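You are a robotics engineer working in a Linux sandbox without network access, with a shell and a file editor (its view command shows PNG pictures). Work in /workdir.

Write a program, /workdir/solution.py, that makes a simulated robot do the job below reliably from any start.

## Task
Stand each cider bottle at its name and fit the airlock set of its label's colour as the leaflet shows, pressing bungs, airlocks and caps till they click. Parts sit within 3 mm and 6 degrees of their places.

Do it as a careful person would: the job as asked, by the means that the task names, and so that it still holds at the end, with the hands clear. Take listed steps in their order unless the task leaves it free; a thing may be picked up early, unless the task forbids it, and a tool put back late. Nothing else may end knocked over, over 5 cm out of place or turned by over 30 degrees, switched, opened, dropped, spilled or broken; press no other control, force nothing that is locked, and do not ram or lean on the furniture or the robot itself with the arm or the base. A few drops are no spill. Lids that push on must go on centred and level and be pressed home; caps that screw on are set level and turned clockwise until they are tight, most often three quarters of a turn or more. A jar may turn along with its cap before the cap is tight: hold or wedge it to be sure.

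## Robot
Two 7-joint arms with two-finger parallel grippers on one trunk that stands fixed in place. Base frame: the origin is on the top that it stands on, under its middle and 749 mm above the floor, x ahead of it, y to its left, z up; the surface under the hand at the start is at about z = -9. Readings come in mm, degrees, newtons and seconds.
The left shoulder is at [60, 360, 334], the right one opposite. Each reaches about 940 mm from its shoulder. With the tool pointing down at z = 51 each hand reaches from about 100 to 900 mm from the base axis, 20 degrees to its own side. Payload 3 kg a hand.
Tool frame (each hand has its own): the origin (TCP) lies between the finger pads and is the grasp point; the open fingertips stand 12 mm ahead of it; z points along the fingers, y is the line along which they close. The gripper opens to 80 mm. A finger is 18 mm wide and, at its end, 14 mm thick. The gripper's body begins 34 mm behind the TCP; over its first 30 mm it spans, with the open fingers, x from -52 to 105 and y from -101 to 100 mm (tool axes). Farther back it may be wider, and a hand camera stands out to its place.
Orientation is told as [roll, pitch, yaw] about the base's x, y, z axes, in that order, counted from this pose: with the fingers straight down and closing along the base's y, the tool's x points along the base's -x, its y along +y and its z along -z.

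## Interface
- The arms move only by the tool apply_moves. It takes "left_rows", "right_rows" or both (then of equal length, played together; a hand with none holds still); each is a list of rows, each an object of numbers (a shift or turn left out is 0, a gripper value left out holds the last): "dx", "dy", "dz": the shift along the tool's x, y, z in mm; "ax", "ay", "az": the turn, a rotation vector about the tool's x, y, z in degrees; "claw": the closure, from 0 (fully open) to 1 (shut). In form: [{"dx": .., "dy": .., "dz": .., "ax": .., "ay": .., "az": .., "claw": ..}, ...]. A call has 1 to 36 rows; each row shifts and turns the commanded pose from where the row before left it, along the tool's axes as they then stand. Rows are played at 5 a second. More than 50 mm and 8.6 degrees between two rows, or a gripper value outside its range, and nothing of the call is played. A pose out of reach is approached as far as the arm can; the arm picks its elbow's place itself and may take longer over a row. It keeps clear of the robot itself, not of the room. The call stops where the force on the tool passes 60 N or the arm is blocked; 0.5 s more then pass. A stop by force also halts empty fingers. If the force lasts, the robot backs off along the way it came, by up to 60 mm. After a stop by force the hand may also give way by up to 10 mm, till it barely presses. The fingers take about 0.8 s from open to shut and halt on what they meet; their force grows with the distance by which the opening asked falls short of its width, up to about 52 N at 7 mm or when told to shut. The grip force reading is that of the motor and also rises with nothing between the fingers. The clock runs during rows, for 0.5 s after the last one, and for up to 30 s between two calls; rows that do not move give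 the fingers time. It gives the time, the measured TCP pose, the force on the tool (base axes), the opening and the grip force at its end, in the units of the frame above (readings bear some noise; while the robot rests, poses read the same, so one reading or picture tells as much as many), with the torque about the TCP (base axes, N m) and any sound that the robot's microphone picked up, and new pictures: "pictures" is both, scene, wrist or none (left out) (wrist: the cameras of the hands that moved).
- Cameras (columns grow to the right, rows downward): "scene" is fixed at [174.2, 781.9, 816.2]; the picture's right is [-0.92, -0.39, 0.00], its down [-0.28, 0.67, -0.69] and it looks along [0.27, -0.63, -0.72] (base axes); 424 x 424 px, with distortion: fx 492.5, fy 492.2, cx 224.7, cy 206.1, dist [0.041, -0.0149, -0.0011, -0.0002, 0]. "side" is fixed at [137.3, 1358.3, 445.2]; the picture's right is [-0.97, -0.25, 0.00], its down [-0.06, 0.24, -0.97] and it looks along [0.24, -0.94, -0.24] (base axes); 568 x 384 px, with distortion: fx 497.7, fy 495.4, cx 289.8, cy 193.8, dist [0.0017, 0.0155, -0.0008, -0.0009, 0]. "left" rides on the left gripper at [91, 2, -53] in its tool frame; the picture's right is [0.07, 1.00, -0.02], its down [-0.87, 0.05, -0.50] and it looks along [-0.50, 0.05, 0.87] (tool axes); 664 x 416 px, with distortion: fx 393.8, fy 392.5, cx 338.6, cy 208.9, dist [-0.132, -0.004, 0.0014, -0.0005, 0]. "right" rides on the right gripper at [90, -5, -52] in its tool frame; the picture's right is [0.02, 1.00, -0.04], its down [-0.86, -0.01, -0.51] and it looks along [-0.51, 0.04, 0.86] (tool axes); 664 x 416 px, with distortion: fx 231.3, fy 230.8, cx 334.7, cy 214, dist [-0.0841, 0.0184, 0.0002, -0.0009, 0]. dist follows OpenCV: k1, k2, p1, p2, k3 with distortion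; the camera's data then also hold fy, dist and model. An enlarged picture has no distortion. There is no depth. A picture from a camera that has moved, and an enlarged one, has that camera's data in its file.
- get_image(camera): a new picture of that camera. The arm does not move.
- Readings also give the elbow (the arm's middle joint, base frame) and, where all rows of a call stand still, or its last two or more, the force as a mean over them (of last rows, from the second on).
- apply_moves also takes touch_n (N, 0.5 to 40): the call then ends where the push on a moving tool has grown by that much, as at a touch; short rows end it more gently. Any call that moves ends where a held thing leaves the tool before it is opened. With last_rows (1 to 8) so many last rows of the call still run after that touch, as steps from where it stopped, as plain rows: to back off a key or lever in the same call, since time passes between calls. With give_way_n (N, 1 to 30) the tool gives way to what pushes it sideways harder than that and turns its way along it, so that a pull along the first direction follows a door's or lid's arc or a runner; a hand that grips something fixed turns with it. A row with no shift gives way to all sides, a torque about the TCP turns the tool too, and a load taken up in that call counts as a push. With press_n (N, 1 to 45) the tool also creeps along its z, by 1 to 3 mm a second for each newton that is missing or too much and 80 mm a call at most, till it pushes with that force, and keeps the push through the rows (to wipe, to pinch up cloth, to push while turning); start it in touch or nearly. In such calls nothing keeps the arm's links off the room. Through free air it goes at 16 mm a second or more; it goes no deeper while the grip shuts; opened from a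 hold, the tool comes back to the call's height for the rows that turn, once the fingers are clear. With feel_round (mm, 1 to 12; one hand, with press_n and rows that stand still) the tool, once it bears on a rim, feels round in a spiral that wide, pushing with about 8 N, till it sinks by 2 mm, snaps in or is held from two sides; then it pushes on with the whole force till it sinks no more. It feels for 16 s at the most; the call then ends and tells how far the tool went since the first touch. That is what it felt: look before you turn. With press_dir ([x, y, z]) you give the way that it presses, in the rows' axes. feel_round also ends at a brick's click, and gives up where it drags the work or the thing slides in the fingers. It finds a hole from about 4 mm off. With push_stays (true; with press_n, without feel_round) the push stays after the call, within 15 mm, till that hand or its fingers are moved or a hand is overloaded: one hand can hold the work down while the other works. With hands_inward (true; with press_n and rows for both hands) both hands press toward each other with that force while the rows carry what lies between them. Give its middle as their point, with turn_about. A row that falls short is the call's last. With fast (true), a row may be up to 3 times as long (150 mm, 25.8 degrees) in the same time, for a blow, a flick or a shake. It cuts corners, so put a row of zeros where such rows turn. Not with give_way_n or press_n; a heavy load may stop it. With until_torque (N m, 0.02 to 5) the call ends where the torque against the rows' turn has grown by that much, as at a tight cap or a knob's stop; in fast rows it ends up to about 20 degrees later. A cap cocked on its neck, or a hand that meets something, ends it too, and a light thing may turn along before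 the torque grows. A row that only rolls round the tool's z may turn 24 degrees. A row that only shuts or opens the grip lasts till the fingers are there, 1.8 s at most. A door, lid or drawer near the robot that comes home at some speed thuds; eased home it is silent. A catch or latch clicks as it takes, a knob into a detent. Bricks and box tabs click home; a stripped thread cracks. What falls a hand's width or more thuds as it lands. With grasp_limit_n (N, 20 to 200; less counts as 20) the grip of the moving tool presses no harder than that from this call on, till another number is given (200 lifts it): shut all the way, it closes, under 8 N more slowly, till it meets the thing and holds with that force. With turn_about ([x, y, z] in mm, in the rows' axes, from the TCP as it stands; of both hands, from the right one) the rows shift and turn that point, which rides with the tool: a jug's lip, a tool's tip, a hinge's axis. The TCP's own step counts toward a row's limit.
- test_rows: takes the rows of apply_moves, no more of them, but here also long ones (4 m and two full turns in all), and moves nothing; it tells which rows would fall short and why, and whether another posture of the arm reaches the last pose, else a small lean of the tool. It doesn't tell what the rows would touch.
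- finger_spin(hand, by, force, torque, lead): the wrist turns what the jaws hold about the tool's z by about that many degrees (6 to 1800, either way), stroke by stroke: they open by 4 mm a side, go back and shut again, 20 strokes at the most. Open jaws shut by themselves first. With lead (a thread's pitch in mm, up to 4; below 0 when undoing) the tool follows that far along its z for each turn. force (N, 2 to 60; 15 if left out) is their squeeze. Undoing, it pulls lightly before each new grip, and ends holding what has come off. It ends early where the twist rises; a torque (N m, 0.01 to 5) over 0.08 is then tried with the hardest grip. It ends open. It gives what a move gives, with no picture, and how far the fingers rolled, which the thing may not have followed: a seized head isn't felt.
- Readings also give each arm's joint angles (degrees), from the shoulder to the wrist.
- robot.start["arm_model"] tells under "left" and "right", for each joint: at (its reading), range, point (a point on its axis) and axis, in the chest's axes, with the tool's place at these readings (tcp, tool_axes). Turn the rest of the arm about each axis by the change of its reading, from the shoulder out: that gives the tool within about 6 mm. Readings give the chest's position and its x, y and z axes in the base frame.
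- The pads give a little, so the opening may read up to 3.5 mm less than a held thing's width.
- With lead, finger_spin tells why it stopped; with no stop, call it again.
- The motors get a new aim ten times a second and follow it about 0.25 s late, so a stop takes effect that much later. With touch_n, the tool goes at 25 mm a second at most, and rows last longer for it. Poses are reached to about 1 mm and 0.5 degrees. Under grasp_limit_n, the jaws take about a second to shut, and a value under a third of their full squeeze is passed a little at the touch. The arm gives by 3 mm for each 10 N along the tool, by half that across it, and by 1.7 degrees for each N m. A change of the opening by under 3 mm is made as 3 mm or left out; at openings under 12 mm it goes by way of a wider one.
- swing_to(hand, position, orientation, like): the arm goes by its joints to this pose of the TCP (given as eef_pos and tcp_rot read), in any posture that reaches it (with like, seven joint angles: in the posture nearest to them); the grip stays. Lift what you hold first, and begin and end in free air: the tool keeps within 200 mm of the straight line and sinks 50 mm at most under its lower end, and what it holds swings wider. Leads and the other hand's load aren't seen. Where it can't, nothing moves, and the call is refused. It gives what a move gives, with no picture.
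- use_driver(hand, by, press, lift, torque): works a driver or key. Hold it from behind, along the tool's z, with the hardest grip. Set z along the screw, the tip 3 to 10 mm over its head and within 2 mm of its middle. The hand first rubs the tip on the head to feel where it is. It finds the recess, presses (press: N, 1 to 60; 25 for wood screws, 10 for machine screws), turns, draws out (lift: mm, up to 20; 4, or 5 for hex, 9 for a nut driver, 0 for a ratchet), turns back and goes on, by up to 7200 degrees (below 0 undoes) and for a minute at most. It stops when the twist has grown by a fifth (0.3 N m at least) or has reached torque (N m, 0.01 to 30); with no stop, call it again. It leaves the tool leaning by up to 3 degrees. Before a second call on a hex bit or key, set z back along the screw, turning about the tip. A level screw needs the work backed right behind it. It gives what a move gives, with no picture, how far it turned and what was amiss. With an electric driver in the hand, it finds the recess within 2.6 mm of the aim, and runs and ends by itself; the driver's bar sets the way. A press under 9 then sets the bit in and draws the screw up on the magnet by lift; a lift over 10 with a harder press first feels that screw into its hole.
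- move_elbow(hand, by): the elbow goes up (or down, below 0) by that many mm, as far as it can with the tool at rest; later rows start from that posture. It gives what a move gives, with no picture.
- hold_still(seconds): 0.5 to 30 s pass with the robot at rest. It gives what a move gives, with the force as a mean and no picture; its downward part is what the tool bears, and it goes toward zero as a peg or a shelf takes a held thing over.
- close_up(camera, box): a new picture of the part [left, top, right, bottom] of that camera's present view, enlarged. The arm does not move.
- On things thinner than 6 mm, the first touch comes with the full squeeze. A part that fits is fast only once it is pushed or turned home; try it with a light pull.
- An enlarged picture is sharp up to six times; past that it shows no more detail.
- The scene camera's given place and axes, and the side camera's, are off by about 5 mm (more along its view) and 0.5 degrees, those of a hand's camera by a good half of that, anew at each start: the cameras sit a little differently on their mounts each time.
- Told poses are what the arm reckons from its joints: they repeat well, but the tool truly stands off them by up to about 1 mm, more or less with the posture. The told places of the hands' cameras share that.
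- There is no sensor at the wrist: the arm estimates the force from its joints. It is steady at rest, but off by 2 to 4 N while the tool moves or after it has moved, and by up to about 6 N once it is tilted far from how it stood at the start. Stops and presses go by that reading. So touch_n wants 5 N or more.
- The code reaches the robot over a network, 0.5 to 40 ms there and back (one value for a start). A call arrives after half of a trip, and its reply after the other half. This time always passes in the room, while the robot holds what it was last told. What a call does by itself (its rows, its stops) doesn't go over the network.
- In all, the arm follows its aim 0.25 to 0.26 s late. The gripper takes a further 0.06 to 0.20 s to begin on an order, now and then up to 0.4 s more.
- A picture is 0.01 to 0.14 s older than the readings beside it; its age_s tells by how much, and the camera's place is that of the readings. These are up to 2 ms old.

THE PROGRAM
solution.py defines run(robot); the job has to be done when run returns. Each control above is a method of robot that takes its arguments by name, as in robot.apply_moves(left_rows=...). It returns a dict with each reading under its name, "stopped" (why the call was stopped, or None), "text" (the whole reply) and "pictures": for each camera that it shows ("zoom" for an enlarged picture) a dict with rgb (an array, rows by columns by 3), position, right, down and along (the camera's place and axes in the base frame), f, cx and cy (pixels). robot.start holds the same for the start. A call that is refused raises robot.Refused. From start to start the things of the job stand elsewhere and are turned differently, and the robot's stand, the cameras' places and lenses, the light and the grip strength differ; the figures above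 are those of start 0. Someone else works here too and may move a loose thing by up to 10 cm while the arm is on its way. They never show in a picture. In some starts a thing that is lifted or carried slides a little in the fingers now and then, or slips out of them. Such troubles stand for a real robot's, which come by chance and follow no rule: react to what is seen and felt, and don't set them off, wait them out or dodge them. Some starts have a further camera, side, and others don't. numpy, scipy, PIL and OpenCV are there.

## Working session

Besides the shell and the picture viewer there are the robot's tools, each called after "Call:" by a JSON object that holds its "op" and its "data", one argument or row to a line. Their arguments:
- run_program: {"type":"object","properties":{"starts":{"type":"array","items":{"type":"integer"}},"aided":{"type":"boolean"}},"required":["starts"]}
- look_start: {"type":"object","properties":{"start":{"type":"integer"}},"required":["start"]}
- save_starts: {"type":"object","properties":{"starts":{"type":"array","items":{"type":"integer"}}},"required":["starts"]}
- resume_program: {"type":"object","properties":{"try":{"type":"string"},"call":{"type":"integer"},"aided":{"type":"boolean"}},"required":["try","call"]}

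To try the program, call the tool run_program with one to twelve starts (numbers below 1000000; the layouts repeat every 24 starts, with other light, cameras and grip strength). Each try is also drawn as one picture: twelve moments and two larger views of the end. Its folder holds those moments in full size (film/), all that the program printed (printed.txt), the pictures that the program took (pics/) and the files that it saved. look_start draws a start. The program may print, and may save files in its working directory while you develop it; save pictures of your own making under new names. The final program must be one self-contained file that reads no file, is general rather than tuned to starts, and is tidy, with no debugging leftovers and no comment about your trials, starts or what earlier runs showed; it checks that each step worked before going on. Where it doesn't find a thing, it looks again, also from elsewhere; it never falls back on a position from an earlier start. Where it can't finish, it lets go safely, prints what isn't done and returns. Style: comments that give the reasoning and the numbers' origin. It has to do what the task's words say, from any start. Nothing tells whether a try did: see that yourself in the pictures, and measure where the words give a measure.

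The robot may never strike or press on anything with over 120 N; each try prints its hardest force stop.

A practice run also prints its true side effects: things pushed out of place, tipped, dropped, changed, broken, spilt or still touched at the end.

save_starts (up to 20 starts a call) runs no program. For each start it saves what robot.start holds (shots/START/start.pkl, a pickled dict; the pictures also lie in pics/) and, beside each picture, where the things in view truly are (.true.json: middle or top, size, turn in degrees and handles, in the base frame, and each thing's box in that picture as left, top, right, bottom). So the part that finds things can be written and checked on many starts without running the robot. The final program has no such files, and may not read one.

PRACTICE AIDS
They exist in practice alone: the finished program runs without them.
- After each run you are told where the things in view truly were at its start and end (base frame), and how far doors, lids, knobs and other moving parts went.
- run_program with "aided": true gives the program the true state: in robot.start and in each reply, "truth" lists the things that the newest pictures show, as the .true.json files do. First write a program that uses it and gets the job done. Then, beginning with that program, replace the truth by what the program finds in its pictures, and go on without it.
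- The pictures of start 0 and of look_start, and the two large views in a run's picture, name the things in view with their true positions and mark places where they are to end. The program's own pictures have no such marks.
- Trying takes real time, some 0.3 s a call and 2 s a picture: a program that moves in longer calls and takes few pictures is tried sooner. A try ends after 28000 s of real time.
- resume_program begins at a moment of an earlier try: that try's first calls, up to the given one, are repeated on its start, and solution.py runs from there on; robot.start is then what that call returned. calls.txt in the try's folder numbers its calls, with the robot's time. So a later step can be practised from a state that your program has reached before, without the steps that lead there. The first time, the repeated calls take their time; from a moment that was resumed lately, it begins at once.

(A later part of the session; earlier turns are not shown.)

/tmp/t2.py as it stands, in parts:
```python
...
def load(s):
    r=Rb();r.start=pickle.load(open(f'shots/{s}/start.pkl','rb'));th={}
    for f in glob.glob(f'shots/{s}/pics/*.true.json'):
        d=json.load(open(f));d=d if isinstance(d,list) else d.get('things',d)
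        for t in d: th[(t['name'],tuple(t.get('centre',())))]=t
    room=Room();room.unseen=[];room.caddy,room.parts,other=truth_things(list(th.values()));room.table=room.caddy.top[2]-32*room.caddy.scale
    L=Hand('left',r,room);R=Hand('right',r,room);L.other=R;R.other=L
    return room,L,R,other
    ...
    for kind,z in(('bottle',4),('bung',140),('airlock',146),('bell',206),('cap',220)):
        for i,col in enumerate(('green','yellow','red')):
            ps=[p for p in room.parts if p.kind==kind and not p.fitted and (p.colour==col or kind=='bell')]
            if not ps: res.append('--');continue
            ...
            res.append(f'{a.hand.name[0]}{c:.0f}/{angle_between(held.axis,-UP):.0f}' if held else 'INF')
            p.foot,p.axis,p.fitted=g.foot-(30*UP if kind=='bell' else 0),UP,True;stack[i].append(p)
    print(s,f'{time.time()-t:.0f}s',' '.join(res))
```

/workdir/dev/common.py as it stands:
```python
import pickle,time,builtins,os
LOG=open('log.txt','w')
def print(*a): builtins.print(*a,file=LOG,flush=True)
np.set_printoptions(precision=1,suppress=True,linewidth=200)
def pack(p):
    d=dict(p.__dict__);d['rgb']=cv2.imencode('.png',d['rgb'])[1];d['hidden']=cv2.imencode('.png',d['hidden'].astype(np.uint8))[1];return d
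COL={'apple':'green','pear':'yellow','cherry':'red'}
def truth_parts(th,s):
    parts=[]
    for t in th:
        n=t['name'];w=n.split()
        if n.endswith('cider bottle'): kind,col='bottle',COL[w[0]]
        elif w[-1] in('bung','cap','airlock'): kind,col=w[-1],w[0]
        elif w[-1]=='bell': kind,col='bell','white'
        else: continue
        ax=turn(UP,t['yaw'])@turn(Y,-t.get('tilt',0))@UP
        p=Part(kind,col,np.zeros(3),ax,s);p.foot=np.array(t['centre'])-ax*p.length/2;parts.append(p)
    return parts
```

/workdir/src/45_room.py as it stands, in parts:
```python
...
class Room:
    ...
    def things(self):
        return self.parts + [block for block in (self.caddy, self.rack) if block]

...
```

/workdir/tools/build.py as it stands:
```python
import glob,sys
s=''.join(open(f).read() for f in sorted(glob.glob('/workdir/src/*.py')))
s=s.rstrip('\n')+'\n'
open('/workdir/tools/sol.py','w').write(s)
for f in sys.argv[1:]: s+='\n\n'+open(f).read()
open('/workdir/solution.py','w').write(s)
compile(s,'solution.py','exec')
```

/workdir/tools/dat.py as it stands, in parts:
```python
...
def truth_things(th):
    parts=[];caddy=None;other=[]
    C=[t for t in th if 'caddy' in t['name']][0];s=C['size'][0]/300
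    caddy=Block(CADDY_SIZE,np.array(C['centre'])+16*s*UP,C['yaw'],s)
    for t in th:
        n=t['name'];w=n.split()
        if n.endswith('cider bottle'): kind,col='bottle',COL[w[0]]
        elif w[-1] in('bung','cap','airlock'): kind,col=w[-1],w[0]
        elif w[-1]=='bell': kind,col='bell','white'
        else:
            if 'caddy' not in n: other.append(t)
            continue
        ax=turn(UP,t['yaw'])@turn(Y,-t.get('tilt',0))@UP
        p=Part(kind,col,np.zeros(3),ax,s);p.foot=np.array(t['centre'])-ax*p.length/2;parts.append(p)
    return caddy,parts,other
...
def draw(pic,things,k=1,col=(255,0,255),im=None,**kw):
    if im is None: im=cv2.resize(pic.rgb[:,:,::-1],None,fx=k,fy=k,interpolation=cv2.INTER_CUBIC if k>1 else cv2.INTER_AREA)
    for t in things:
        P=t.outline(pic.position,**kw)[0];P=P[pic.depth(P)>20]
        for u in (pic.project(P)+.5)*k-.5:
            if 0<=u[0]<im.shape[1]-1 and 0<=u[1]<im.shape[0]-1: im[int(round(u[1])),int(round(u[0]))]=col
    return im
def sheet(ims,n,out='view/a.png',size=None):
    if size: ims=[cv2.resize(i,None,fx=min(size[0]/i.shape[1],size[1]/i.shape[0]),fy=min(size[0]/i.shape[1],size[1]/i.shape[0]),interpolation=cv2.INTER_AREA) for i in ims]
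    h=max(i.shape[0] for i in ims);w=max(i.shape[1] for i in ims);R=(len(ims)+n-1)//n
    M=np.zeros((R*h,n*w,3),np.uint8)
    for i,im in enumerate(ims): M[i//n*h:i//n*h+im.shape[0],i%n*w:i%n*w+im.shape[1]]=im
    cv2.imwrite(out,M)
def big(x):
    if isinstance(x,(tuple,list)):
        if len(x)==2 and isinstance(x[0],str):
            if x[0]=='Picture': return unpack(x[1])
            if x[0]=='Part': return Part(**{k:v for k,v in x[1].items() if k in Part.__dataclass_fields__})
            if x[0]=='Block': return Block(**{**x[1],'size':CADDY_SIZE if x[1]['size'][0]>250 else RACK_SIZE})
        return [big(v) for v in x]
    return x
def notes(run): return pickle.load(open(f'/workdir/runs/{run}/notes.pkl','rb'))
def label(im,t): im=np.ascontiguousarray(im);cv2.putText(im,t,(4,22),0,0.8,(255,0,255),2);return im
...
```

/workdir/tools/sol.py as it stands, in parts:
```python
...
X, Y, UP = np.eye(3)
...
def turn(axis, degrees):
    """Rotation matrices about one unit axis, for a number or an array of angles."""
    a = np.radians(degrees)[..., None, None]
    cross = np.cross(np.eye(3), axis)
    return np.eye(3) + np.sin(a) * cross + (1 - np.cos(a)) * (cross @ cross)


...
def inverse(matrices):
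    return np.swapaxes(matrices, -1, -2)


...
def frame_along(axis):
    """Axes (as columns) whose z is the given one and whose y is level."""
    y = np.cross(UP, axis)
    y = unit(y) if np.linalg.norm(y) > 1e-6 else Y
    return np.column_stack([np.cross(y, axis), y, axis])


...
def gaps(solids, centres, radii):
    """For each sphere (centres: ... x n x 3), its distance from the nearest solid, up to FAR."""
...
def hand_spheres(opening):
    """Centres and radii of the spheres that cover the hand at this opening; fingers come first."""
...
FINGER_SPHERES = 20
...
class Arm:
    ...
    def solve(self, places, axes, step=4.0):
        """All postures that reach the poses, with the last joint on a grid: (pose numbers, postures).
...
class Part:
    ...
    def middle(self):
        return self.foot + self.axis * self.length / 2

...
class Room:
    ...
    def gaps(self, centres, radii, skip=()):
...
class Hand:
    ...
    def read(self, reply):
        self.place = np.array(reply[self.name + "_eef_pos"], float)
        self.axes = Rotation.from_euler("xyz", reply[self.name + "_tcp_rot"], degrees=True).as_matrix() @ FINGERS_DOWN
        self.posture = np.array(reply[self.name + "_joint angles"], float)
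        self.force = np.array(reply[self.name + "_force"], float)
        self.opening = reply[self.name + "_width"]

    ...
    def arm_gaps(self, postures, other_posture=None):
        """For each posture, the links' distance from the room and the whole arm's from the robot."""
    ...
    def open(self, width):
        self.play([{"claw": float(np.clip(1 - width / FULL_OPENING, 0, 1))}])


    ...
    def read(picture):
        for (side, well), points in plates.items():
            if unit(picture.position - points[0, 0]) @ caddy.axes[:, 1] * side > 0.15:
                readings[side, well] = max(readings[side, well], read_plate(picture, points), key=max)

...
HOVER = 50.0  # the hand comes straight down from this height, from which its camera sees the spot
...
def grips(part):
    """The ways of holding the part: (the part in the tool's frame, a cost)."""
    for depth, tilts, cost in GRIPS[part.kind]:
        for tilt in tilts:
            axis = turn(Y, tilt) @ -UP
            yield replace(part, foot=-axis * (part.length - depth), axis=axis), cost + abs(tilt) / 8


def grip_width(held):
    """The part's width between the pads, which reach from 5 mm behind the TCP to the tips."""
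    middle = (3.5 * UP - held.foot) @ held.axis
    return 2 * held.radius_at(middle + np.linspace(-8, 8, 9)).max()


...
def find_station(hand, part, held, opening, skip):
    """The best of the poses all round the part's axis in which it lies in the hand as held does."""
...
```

```bash
cd /workdir && python3 - <<'E'
import re
p='src/45_room.py';s=open(p).read()
s=s.replace("""        return self.parts + [block for block in (self.caddy, self.rack) if block]""","""        resting = [part for part in self.parts if part.state in ("loose", "fitted")]
        return resting + [block for block in (self.caddy, self.rack) if block]""")
open(p,'w').write(s)
p='tools/dat.py';s=open(p).read()
s=s.replace("p=Part(kind,col,np.zeros(3),ax,s)","p=Part(kind,col,np.zeros(3),ax,s,'loose')")
open(p,'w').write(s)
s=open('/tmp/t2.py').read().replace("not p.fitted","p.state=='loose'").replace("p.foot,p.axis,p.fitted=g.foot-(30*UP if kind=='bell' else 0),UP,True","p.foot,p.axis,p.state=g.foot-(30*UP if kind=='bell' else 0),UP,'fitted'")
s=s.replace("""            p.foot,p.axis,p.state""","""            if not held:
                print('  ',s,p,p.middle.round(),p.axis,'goal',g.foot.round(),'yaw',round(C.yaw))
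                for H in(L,R): print('     ',H.name,' '.join(f"{np.degrees(np.arcsin(h.axis[0])):.0f}:{find_station(H,p,h,grip_width(h)+12,[p]).cost:.0f}/{find_station(H,g,h,grip_width(h)+10,[p]+stack[i]).cost:.0f}" for h,_ in grips(p)))
            p.foot,p.axis,p.state""").replace("for i,col in enumerate(('green','yellow','red')):","for i,col in ((1,'yellow'),(0,'green'),(2,'red')):")
open('tools/dry.py','w').write(s)
E
python3 tools/build.py dev/common.py dev/log.py && (python3 tools/dry.py 3 6 7 8 12 13 > /tmp/a.txt & python3 tools/dry.py 14 15 17 19 23 > /tmp/b.txt; wait; cat /tmp/a.txt /tmp/b.txt)
```

```text
3 1s l3/0 l6/30 r1/0 r1/0 r8/35 l1/0 r8/45 l9/60 l8/45 r3/0 r0/0 l2/0 l3/15 l4/15 l1/0
   6 red bottle [489. 512.  70.] [0. 0. 1.] goal [174. 229.   4.] yaw 96
      left 0:0/inf 15:0/inf -15:0/inf 30:0/inf -30:0/inf
      right 0:inf/inf 15:inf/inf -15:inf/inf 30:inf/inf -30:inf/2
   6 red airlock [ 487. -210.   15.] [-0.17 -0.98  0.  ] goal [174. 229. 137.] yaw 96
      left 0:inf/inf 20:inf/inf -20:inf/inf 45:inf/10 -45:inf/6 60:inf/3 -60:inf/3
      right 0:inf/inf 20:inf/inf -20:inf/inf 45:inf/inf -45:4/inf 60:inf/inf -60:1/inf
   6 red cap [355. -85.   5.] [0. 0. 1.] goal [174. 229. 206.] yaw 96
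      left 0:0/inf 15:0/inf -15:0/inf 30:0/inf -30:inf/inf
      right 0:1/inf 15:0/inf -15:0/inf 30:0/inf -30:inf/inf
6 4s l6/30 r6/30 INF l6/35 l3/0 l13/35 l9/60 l3/0 INF r1/0 r1/0 l8/35 l6/30 l3/15 INF
   7 red bottle [149. 261.  63.] [0. 0. 1.] goal [486.  60.  -2.] yaw -4
      left 0:inf/0 15:inf/0 -15:inf/0 30:inf/0 -30:inf/0
      right 0:inf/0 15:inf/0 -15:inf/0 30:inf/0 -30:inf/0
   7 yellow airlock [358. -77.   9.] [-0.14  0.99  0.  ] goal [394.  66. 129.] yaw -4
      left 0:inf/0 20:inf/0 -20:inf/0 45:inf/0 -45:inf/0 60:inf/0 -60:inf/0
      right 0:inf/0 20:inf/0 -20:inf/0 45:inf/0 -45:inf/0 60:inf/0 -60:inf/0
7 2s l2/0 l4/15 INF l1/0 r1/0 l6/20 INF l10/60 l8/60 r2/0 r4/20 r1/0 l1/0 l7/30 l3/15
8 2s r2/0 l5/30 l3/15 r1/0 r5/20 r1/0 l8/45 l9/60 r8/45 l4/20 r0/0 r1/0 r3/0 l5/15 l3/15
   12 green bung [  48. -498.    9.] [0. 0. 1.] goal [117. -96. 129.] yaw -3
      left 0:inf/1 20:inf/0 -20:inf/1 35:inf/1 -35:inf/1
      right 0:inf/inf 20:inf/3 -20:inf/3 35:inf/1 -35:inf/1
   12 green airlock [ 371. -614.   13.] [-0.48  0.87  0.  ] goal [117. -96. 135.] yaw -3
      left 0:inf/1 20:inf/1 -20:inf/1 45:inf/3 -45:inf/5 60:inf/inf -60:inf/inf
      right 0:inf/inf 20:inf/3 -20:inf/3 45:inf/1 -45:inf/1 60:inf/1 -60:inf/1
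12 2s l1/0 r7/30 r3/0 r12/35 INF r4/20 r4/20 INF r11/45 l2/0 l1/0 l2/0 r4/15 l4/15 r6/30
   13 green bottle [195. 409.  72.] [0. 0. 1.] goal [199. 189.   2.] yaw -86
      left 0:inf/inf 15:inf/inf -15:inf/inf 30:inf/3 -30:inf/3
      right 0:inf/inf 15:inf/inf -15:inf/0 30:inf/1 -30:inf/1
   13 yellow airlock [536. -15.  14.] [ 0.34 -0.94  0.  ] goal [206.  92. 141.] yaw -86
      left 0:inf/4 20:inf/1 -20:inf/1 45:inf/0 -45:inf/0 60:inf/0 -60:inf/0
      right 0:inf/0 20:inf/0 -20:inf/0 45:inf/0 -45:inf/0 60:inf/0 -60:inf/0
13 3s r2/0 INF l5/30 l6/20 r3/20 l1/0 INF r10/60 l1/0 r1/0 r4/20 l1/0 l4/15 l6/30 l1/0
   14 green bottle [195. 301.  71.] [0. 0. 1.] goal [399.  25.   1.] yaw 86
      left 0:inf/0 15:inf/0 -15:inf/0 30:inf/0 -30:inf/0
      right 0:inf/0 15:inf/0 -15:inf/0 30:inf/0 -30:inf/0
14 2s l1/0 INF r3/15 r1/0 l1/0 l2/0 l10/60 r8/45 l8/60 l3/20 r1/0 r0/0 l3/15 l1/0 l1/0
   15 yellow airlock [ 369. -124.   15.] [0.5  0.87 0.  ] goal [220. 130. 134.] yaw 81
      left 0:inf/6 20:inf/2 -20:inf/2 45:inf/0 -45:inf/1 60:inf/0 -60:inf/1
      right 0:inf/1 20:inf/0 -20:inf/0 45:inf/0 -45:inf/0 60:inf/0 -60:inf/0
15 2s r1/0 r2/0 l7/30 r3/0 r3/0 r3/20 INF l8/45 l10/60 r1/0 r1/0 l7/35 l5/15 l2/0 r6/15
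   17 white bell [204. 377.   9.] [0. 0. 1.] goal [322. 248. 186.] yaw -127
      left 0:inf/5 20:inf/1 -20:inf/1 35:inf/0 -35:inf/1
      right 0:inf/0 20:inf/0 -20:inf/0 35:inf/0 -35:inf/0
17 2s r1/0 r3/15 l5/30 r1/0 r4/0 l4/20 r9/60 r2/0 r4/20 r2/0 INF r2/0 l5/15 l5/15 l4/15
   19 yellow bung [109. -38.   7.] [0. 0. 1.] goal [222. 122. 131.] yaw 76
      left 0:inf/6 20:inf/2 -20:inf/2 35:inf/1 -35:inf/1
      right 0:inf/0 20:inf/0 -20:inf/0 35:inf/0 -35:inf/0
   19 green cap [ 117. -242.    0.] [0. 0. 1.] goal [198.  26. 210.] yaw 76
      left 0:inf/2 15:inf/1 -15:inf/1 30:inf/0 -30:inf/0
      right 0:inf/1 15:inf/0 -15:inf/0 30:inf/0 -30:inf/0
19 2s r1/0 r4/15 l7/30 INF r2/0 r3/0 r1/0 l8/45 l8/45 l4/20 l3/0 l6/35 l4/15 INF r3/15
   23 red bottle [171. 273.  64.] [0. 0. 1.] goal [304.  39.  -6.] yaw -99
      left 0:inf/1 15:inf/0 -15:inf/0 30:inf/0 -30:inf/0
      right 0:inf/1 15:inf/0 -15:inf/0 30:inf/0 -30:inf/0
   23 yellow airlock [481.  26.   7.] [-0.63  0.78  0.  ] goal [319. 135. 133.] yaw -99
      left 0:inf/2 20:inf/1 -20:inf/1 45:inf/0 -45:inf/0 60:inf/0 -60:inf/0
      right 0:inf/0 20:inf/0 -20:inf/0 45:inf/0 -45:inf/0 60:inf/0 -60:inf/0
   23 green airlock [ 278. -403.    7.] [-0.85 -0.53  0.  ] goal [334. 231. 133.] yaw -99
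      left 0:inf/5 20:inf/1 -20:inf/1 45:inf/0 -45:inf/0 60:inf/0 -60:inf/0
      right 0:inf/0 20:inf/0 -20:inf/0 45:inf/1 -45:inf/1 60:inf/1 -60:inf/1
23 3s r1/0 l5/30 INF r1/0 l4/20 r1/0 INF INF r9/60 r2/0 r0/0 r2/0 l3/15 l4/15 l3/15
```

```bash
cd /workdir && cat > /tmp/t3.py <<'E'
import sys;sys.path.insert(0,'tools')
from dry import *
def why(hand,part,held,opening,skip):
    axes = frame_along(part.axis) @ turn(UP, np.arange(0, 360, 10.0)) @ frame_along(held.axis).T
    axes = axes[(np.abs(axes[:, 2, 1]) < 0.12) & (axes[:, 2, 2] < 0.05)]
    if not len(axes): return '-'
    places = part.foot - axes @ held.foot
    centres, radii = hand_spheres(opening)
    spheres = places[:, None] + centres @ inverse(axes)
    gap = np.min([hand.room.gaps(spheres + rise * UP, radii, skip) for rise in (0, 12, 28, HOVER)], 0)
    fg=gap[:,:20].min(1).max()
    gap[:, FINGER_SPHERES:] = np.minimum(gap, spheres[..., 2] - radii - hand.room.table)[:, FINGER_SPHERES:] - 2
    gap = gap.min(1);n0=len(gap);g=gap.max()
    places, axes, gap = places[gap > 1], axes[gap > 1], gap[gap > 1]
    if not len(gap): return f'gap{g:.0f}/f{fg:.0f}'
    pose,post=hand.arm.solve(places+HOVER*UP,axes)
    if not len(pose): return f'{len(gap)}:noIK'
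    ag=hand.arm_gaps(post,hand.other.parked)
    pose2,post2=hand.arm.solve(places,axes)
    ag2=hand.arm_gaps(post2,hand.other.parked) if len(pose2) else np.array([-99])
    return f'{len(gap)}:ik{len(set(pose))},ag{ag.max():.0f};low{len(set(pose2))},ag{ag2.max():.0f}'
for s,name in((7,'red bottle'),(7,'yellow airlock'),(12,'green bung'),(12,'green airlock'),(13,'green bottle'),(13,'yellow airlock'),(14,'green bottle'),(15,'yellow airlock'),(19,'yellow bung'),(19,'green cap'),(23,'red bottle'),(23,'yellow airlock'),(23,'green airlock')):
    room,L,R,other=load(s)
    ps=[p for p in room.parts if str(p)==name];p=ps[0]
    print(s,name,len(ps),p.middle,[(str(q),q.middle.round()) for q in room.parts if q is not p and np.linalg.norm((q.middle-p.middle)[:2])<60])
    for H in(L,R): print('   ',H.name,' | '.join(f"{np.degrees(np.arcsin(h.axis[0])):.0f} {why(H,p,h,grip_width(h)+12,[p])}" for h,_ in grips(p)))
E
python3 /tmp/t3.py | sed 's/array//g; s/  */ /g'
```

```text
7 red bottle 1 [149. 261. 63.] []
 left 0 9:noIK | 15 3:noIK | -15 11:noIK | 30 8:noIK | -30 13:noIK
 right 0 9:ik9,ag-74;low9,ag-72 | 15 3:ik3,ag-68;low3,ag-34 | -15 11:ik11,ag-40;low11,ag-21 | 30 8:ik8,ag-60;low8,ag-32 | -30 13:ik13,ag-12;low13,ag17
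7 yellow airlock 1 [358. -77. 9.] []
 left 0 gap-65/f-2 | 20 gap-79/f-1 | -20 gap-24/f-1 | 45 gap-35/f4 | -45 gap-8/f4 | 60 gap-33/f9 | -60 1:ik1,ag40;low1,ag40
 right 0 gap-65/f-2 | 20 gap-79/f-1 | -20 gap-24/f-1 | 45 gap-35/f4 | -45 gap-8/f4 | 60 gap-33/f9 | -60 1:ik1,ag40;low1,ag40
12 green bung 1 [ 48. -498. 9.] []
 left 0 6:noIK | 20 gap-4/f31 | -20 9:noIK | 35 10:noIK | -35 gap-1/f29
 right 0 6:noIK | 20 gap-4/f31 | -20 9:noIK | 35 10:noIK | -35 gap-1/f29
12 green airlock 1 [ 371. -614. 13.] []
 left 0 gap-42/f17 | 20 gap-77/f19 | -20 gap-21/f19 | 45 gap-32/f23 | -45 1:noIK | 60 gap-2/f24 | -60 1:noIK
 right 0 gap-42/f17 | 20 gap-77/f19 | -20 gap-21/f19 | 45 gap-32/f23 | -45 1:noIK | 60 gap-2/f24 | -60 1:noIK
13 green bottle 1 [195. 409. 72.] []
 left 0 15:noIK | 15 7:noIK | -15 13:noIK | 30 15:noIK | -30 13:noIK
 right 0 15:ik15,ag-28;low15,ag-45 | 15 7:ik4,ag-23;low4,ag-17 | -15 13:ik5,ag-12;low5,ag-0 | 30 15:ik5,ag-8;low5,ag6 | -30 13:ik5,ag4;low5,ag28
13 yellow airlock 1 [536. -15. 14.] []
 left 0 gap-42/f40 | 20 gap-78/f40 | -20 gap-21/f40 | 45 gap-32/f40 | -45 gap-4/f40 | 60 gap-8/f40 | -60 gap-8/f40
 right 0 gap-42/f40 | 20 gap-78/f40 | -20 gap-21/f40 | 45 gap-32/f40 | -45 gap-4/f40 | 60 gap-8/f40 | -60 gap-8/f40
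14 green bottle 1 [195. 301. 71.] []
 left 0 15:noIK | 15 12:noIK | -15 13:noIK | 30 14:noIK | -30 14:noIK
 right 0 15:ik15,ag-60;low15,ag-54 | 15 12:ik12,ag-51;low12,ag-28 | -15 13:ik13,ag-25;low13,ag-9 | 30 14:ik14,ag-47;low14,ag-27 | -30 14:ik14,ag-7;low14,ag26
15 yellow airlock 1 [ 369. -124. 15.] []
 left 0 gap-42/f11 | 20 gap-78/f11 | -20 gap-25/f11 | 45 gap-32/f12 | -45 gap-12/f12 | 60 gap-2/f15 | -60 gap-6/f15
 right 0 gap-42/f11 | 20 gap-78/f11 | -20 gap-25/f11 | 45 gap-32/f12 | -45 gap-12/f12 | 60 gap-2/f15 | -60 gap-6/f15
19 yellow bung 1 [109. -38. 7.] []
 left 0 gap-17/f15 | 20 gap-6/f16 | -20 gap-5/f16 | 35 gap-1/f13 | -35 4:ik4,ag40;low4,ag40
 right 0 gap-17/f15 | 20 gap-6/f16 | -20 gap-5/f16 | 35 gap-1/f13 | -35 4:ik4,ag40;low3,ag40
19 green cap 1 [ 117. -242. 0.] []
 left 0 1:ik1,ag-58;low1,ag-29 | 15 gap-3/f11 | -15 3:ik3,ag5;low3,ag25 | 30 gap-4/f11 | -30 gap-3/f11
 right 0 1:noIK | 15 gap-3/f11 | -15 3:noIK | 30 gap-4/f11 | -30 gap-3/f11
23 red bottle 1 [171. 273. 64.] []
 left 0 12:noIK | 15 6:noIK | -15 13:noIK | 30 14:noIK | -30 14:noIK
 right 0 12:ik12,ag-70;low12,ag-65 | 15 6:ik6,ag-62;low6,ag-32 | -15 13:ik13,ag-35;low13,ag-16 | 30 14:ik14,ag-56;low14,ag-31 | -30 14:ik14,ag-11;low14,ag20
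23 yellow airlock 1 [481. 26. 7.] []
 left 0 gap-51/f1 | 20 gap-77/f-0 | -20 gap-20/f-0 | 45 gap-31/f-3 | -45 gap-3/f-3 | 60 gap-2/f-2 | -60 gap-2/f-2
 right 0 gap-51/f1 | 20 gap-77/f-0 | -20 gap-20/f-0 | 45 gap-31/f-3 | -45 gap-3/f-3 | 60 gap-2/f-2 | -60 gap-2/f-2
23 green airlock 1 [ 278. -403. 7.] []
 left 0 gap-41/f40 | 20 gap-77/f40 | -20 gap-20/f40 | 45 gap-31/f40 | -45 1:noIK | 60 gap-4/f40 | -60 1:noIK
 right 0 gap-41/f40 | 20 gap-77/f40 | -20 gap-20/f40 | 45 gap-31/f40 | -45 1:noIK | 60 gap-4/f40 | -60 1:noIK
```

```bash
cd /workdir && cat > /tmp/t4.py <<'E'
import sys;sys.path.insert(0,'tools')
from dat import *
ims=[]
for run in('012_start0','012_start2','012_start5'):
    N=notes(run);k=0
    for i,(tag,d,tr) in enumerate(N):
        if tag=='measure' and i>35 and d[1][1]['kind']=='bottle' and k<2:
            pic,a,b=big(d);ims.append(label(draw(pic,[b]),f'{run} {i}'));k+=1;print(pic.rgb.shape)
sheet(ims,3,size=(520,520))
E
python3 /tmp/t4.py
```

```text
(415, 664, 3)
(415, 664, 3)
(415, 664, 3)
(415, 664, 3)
(415, 664, 3)
```

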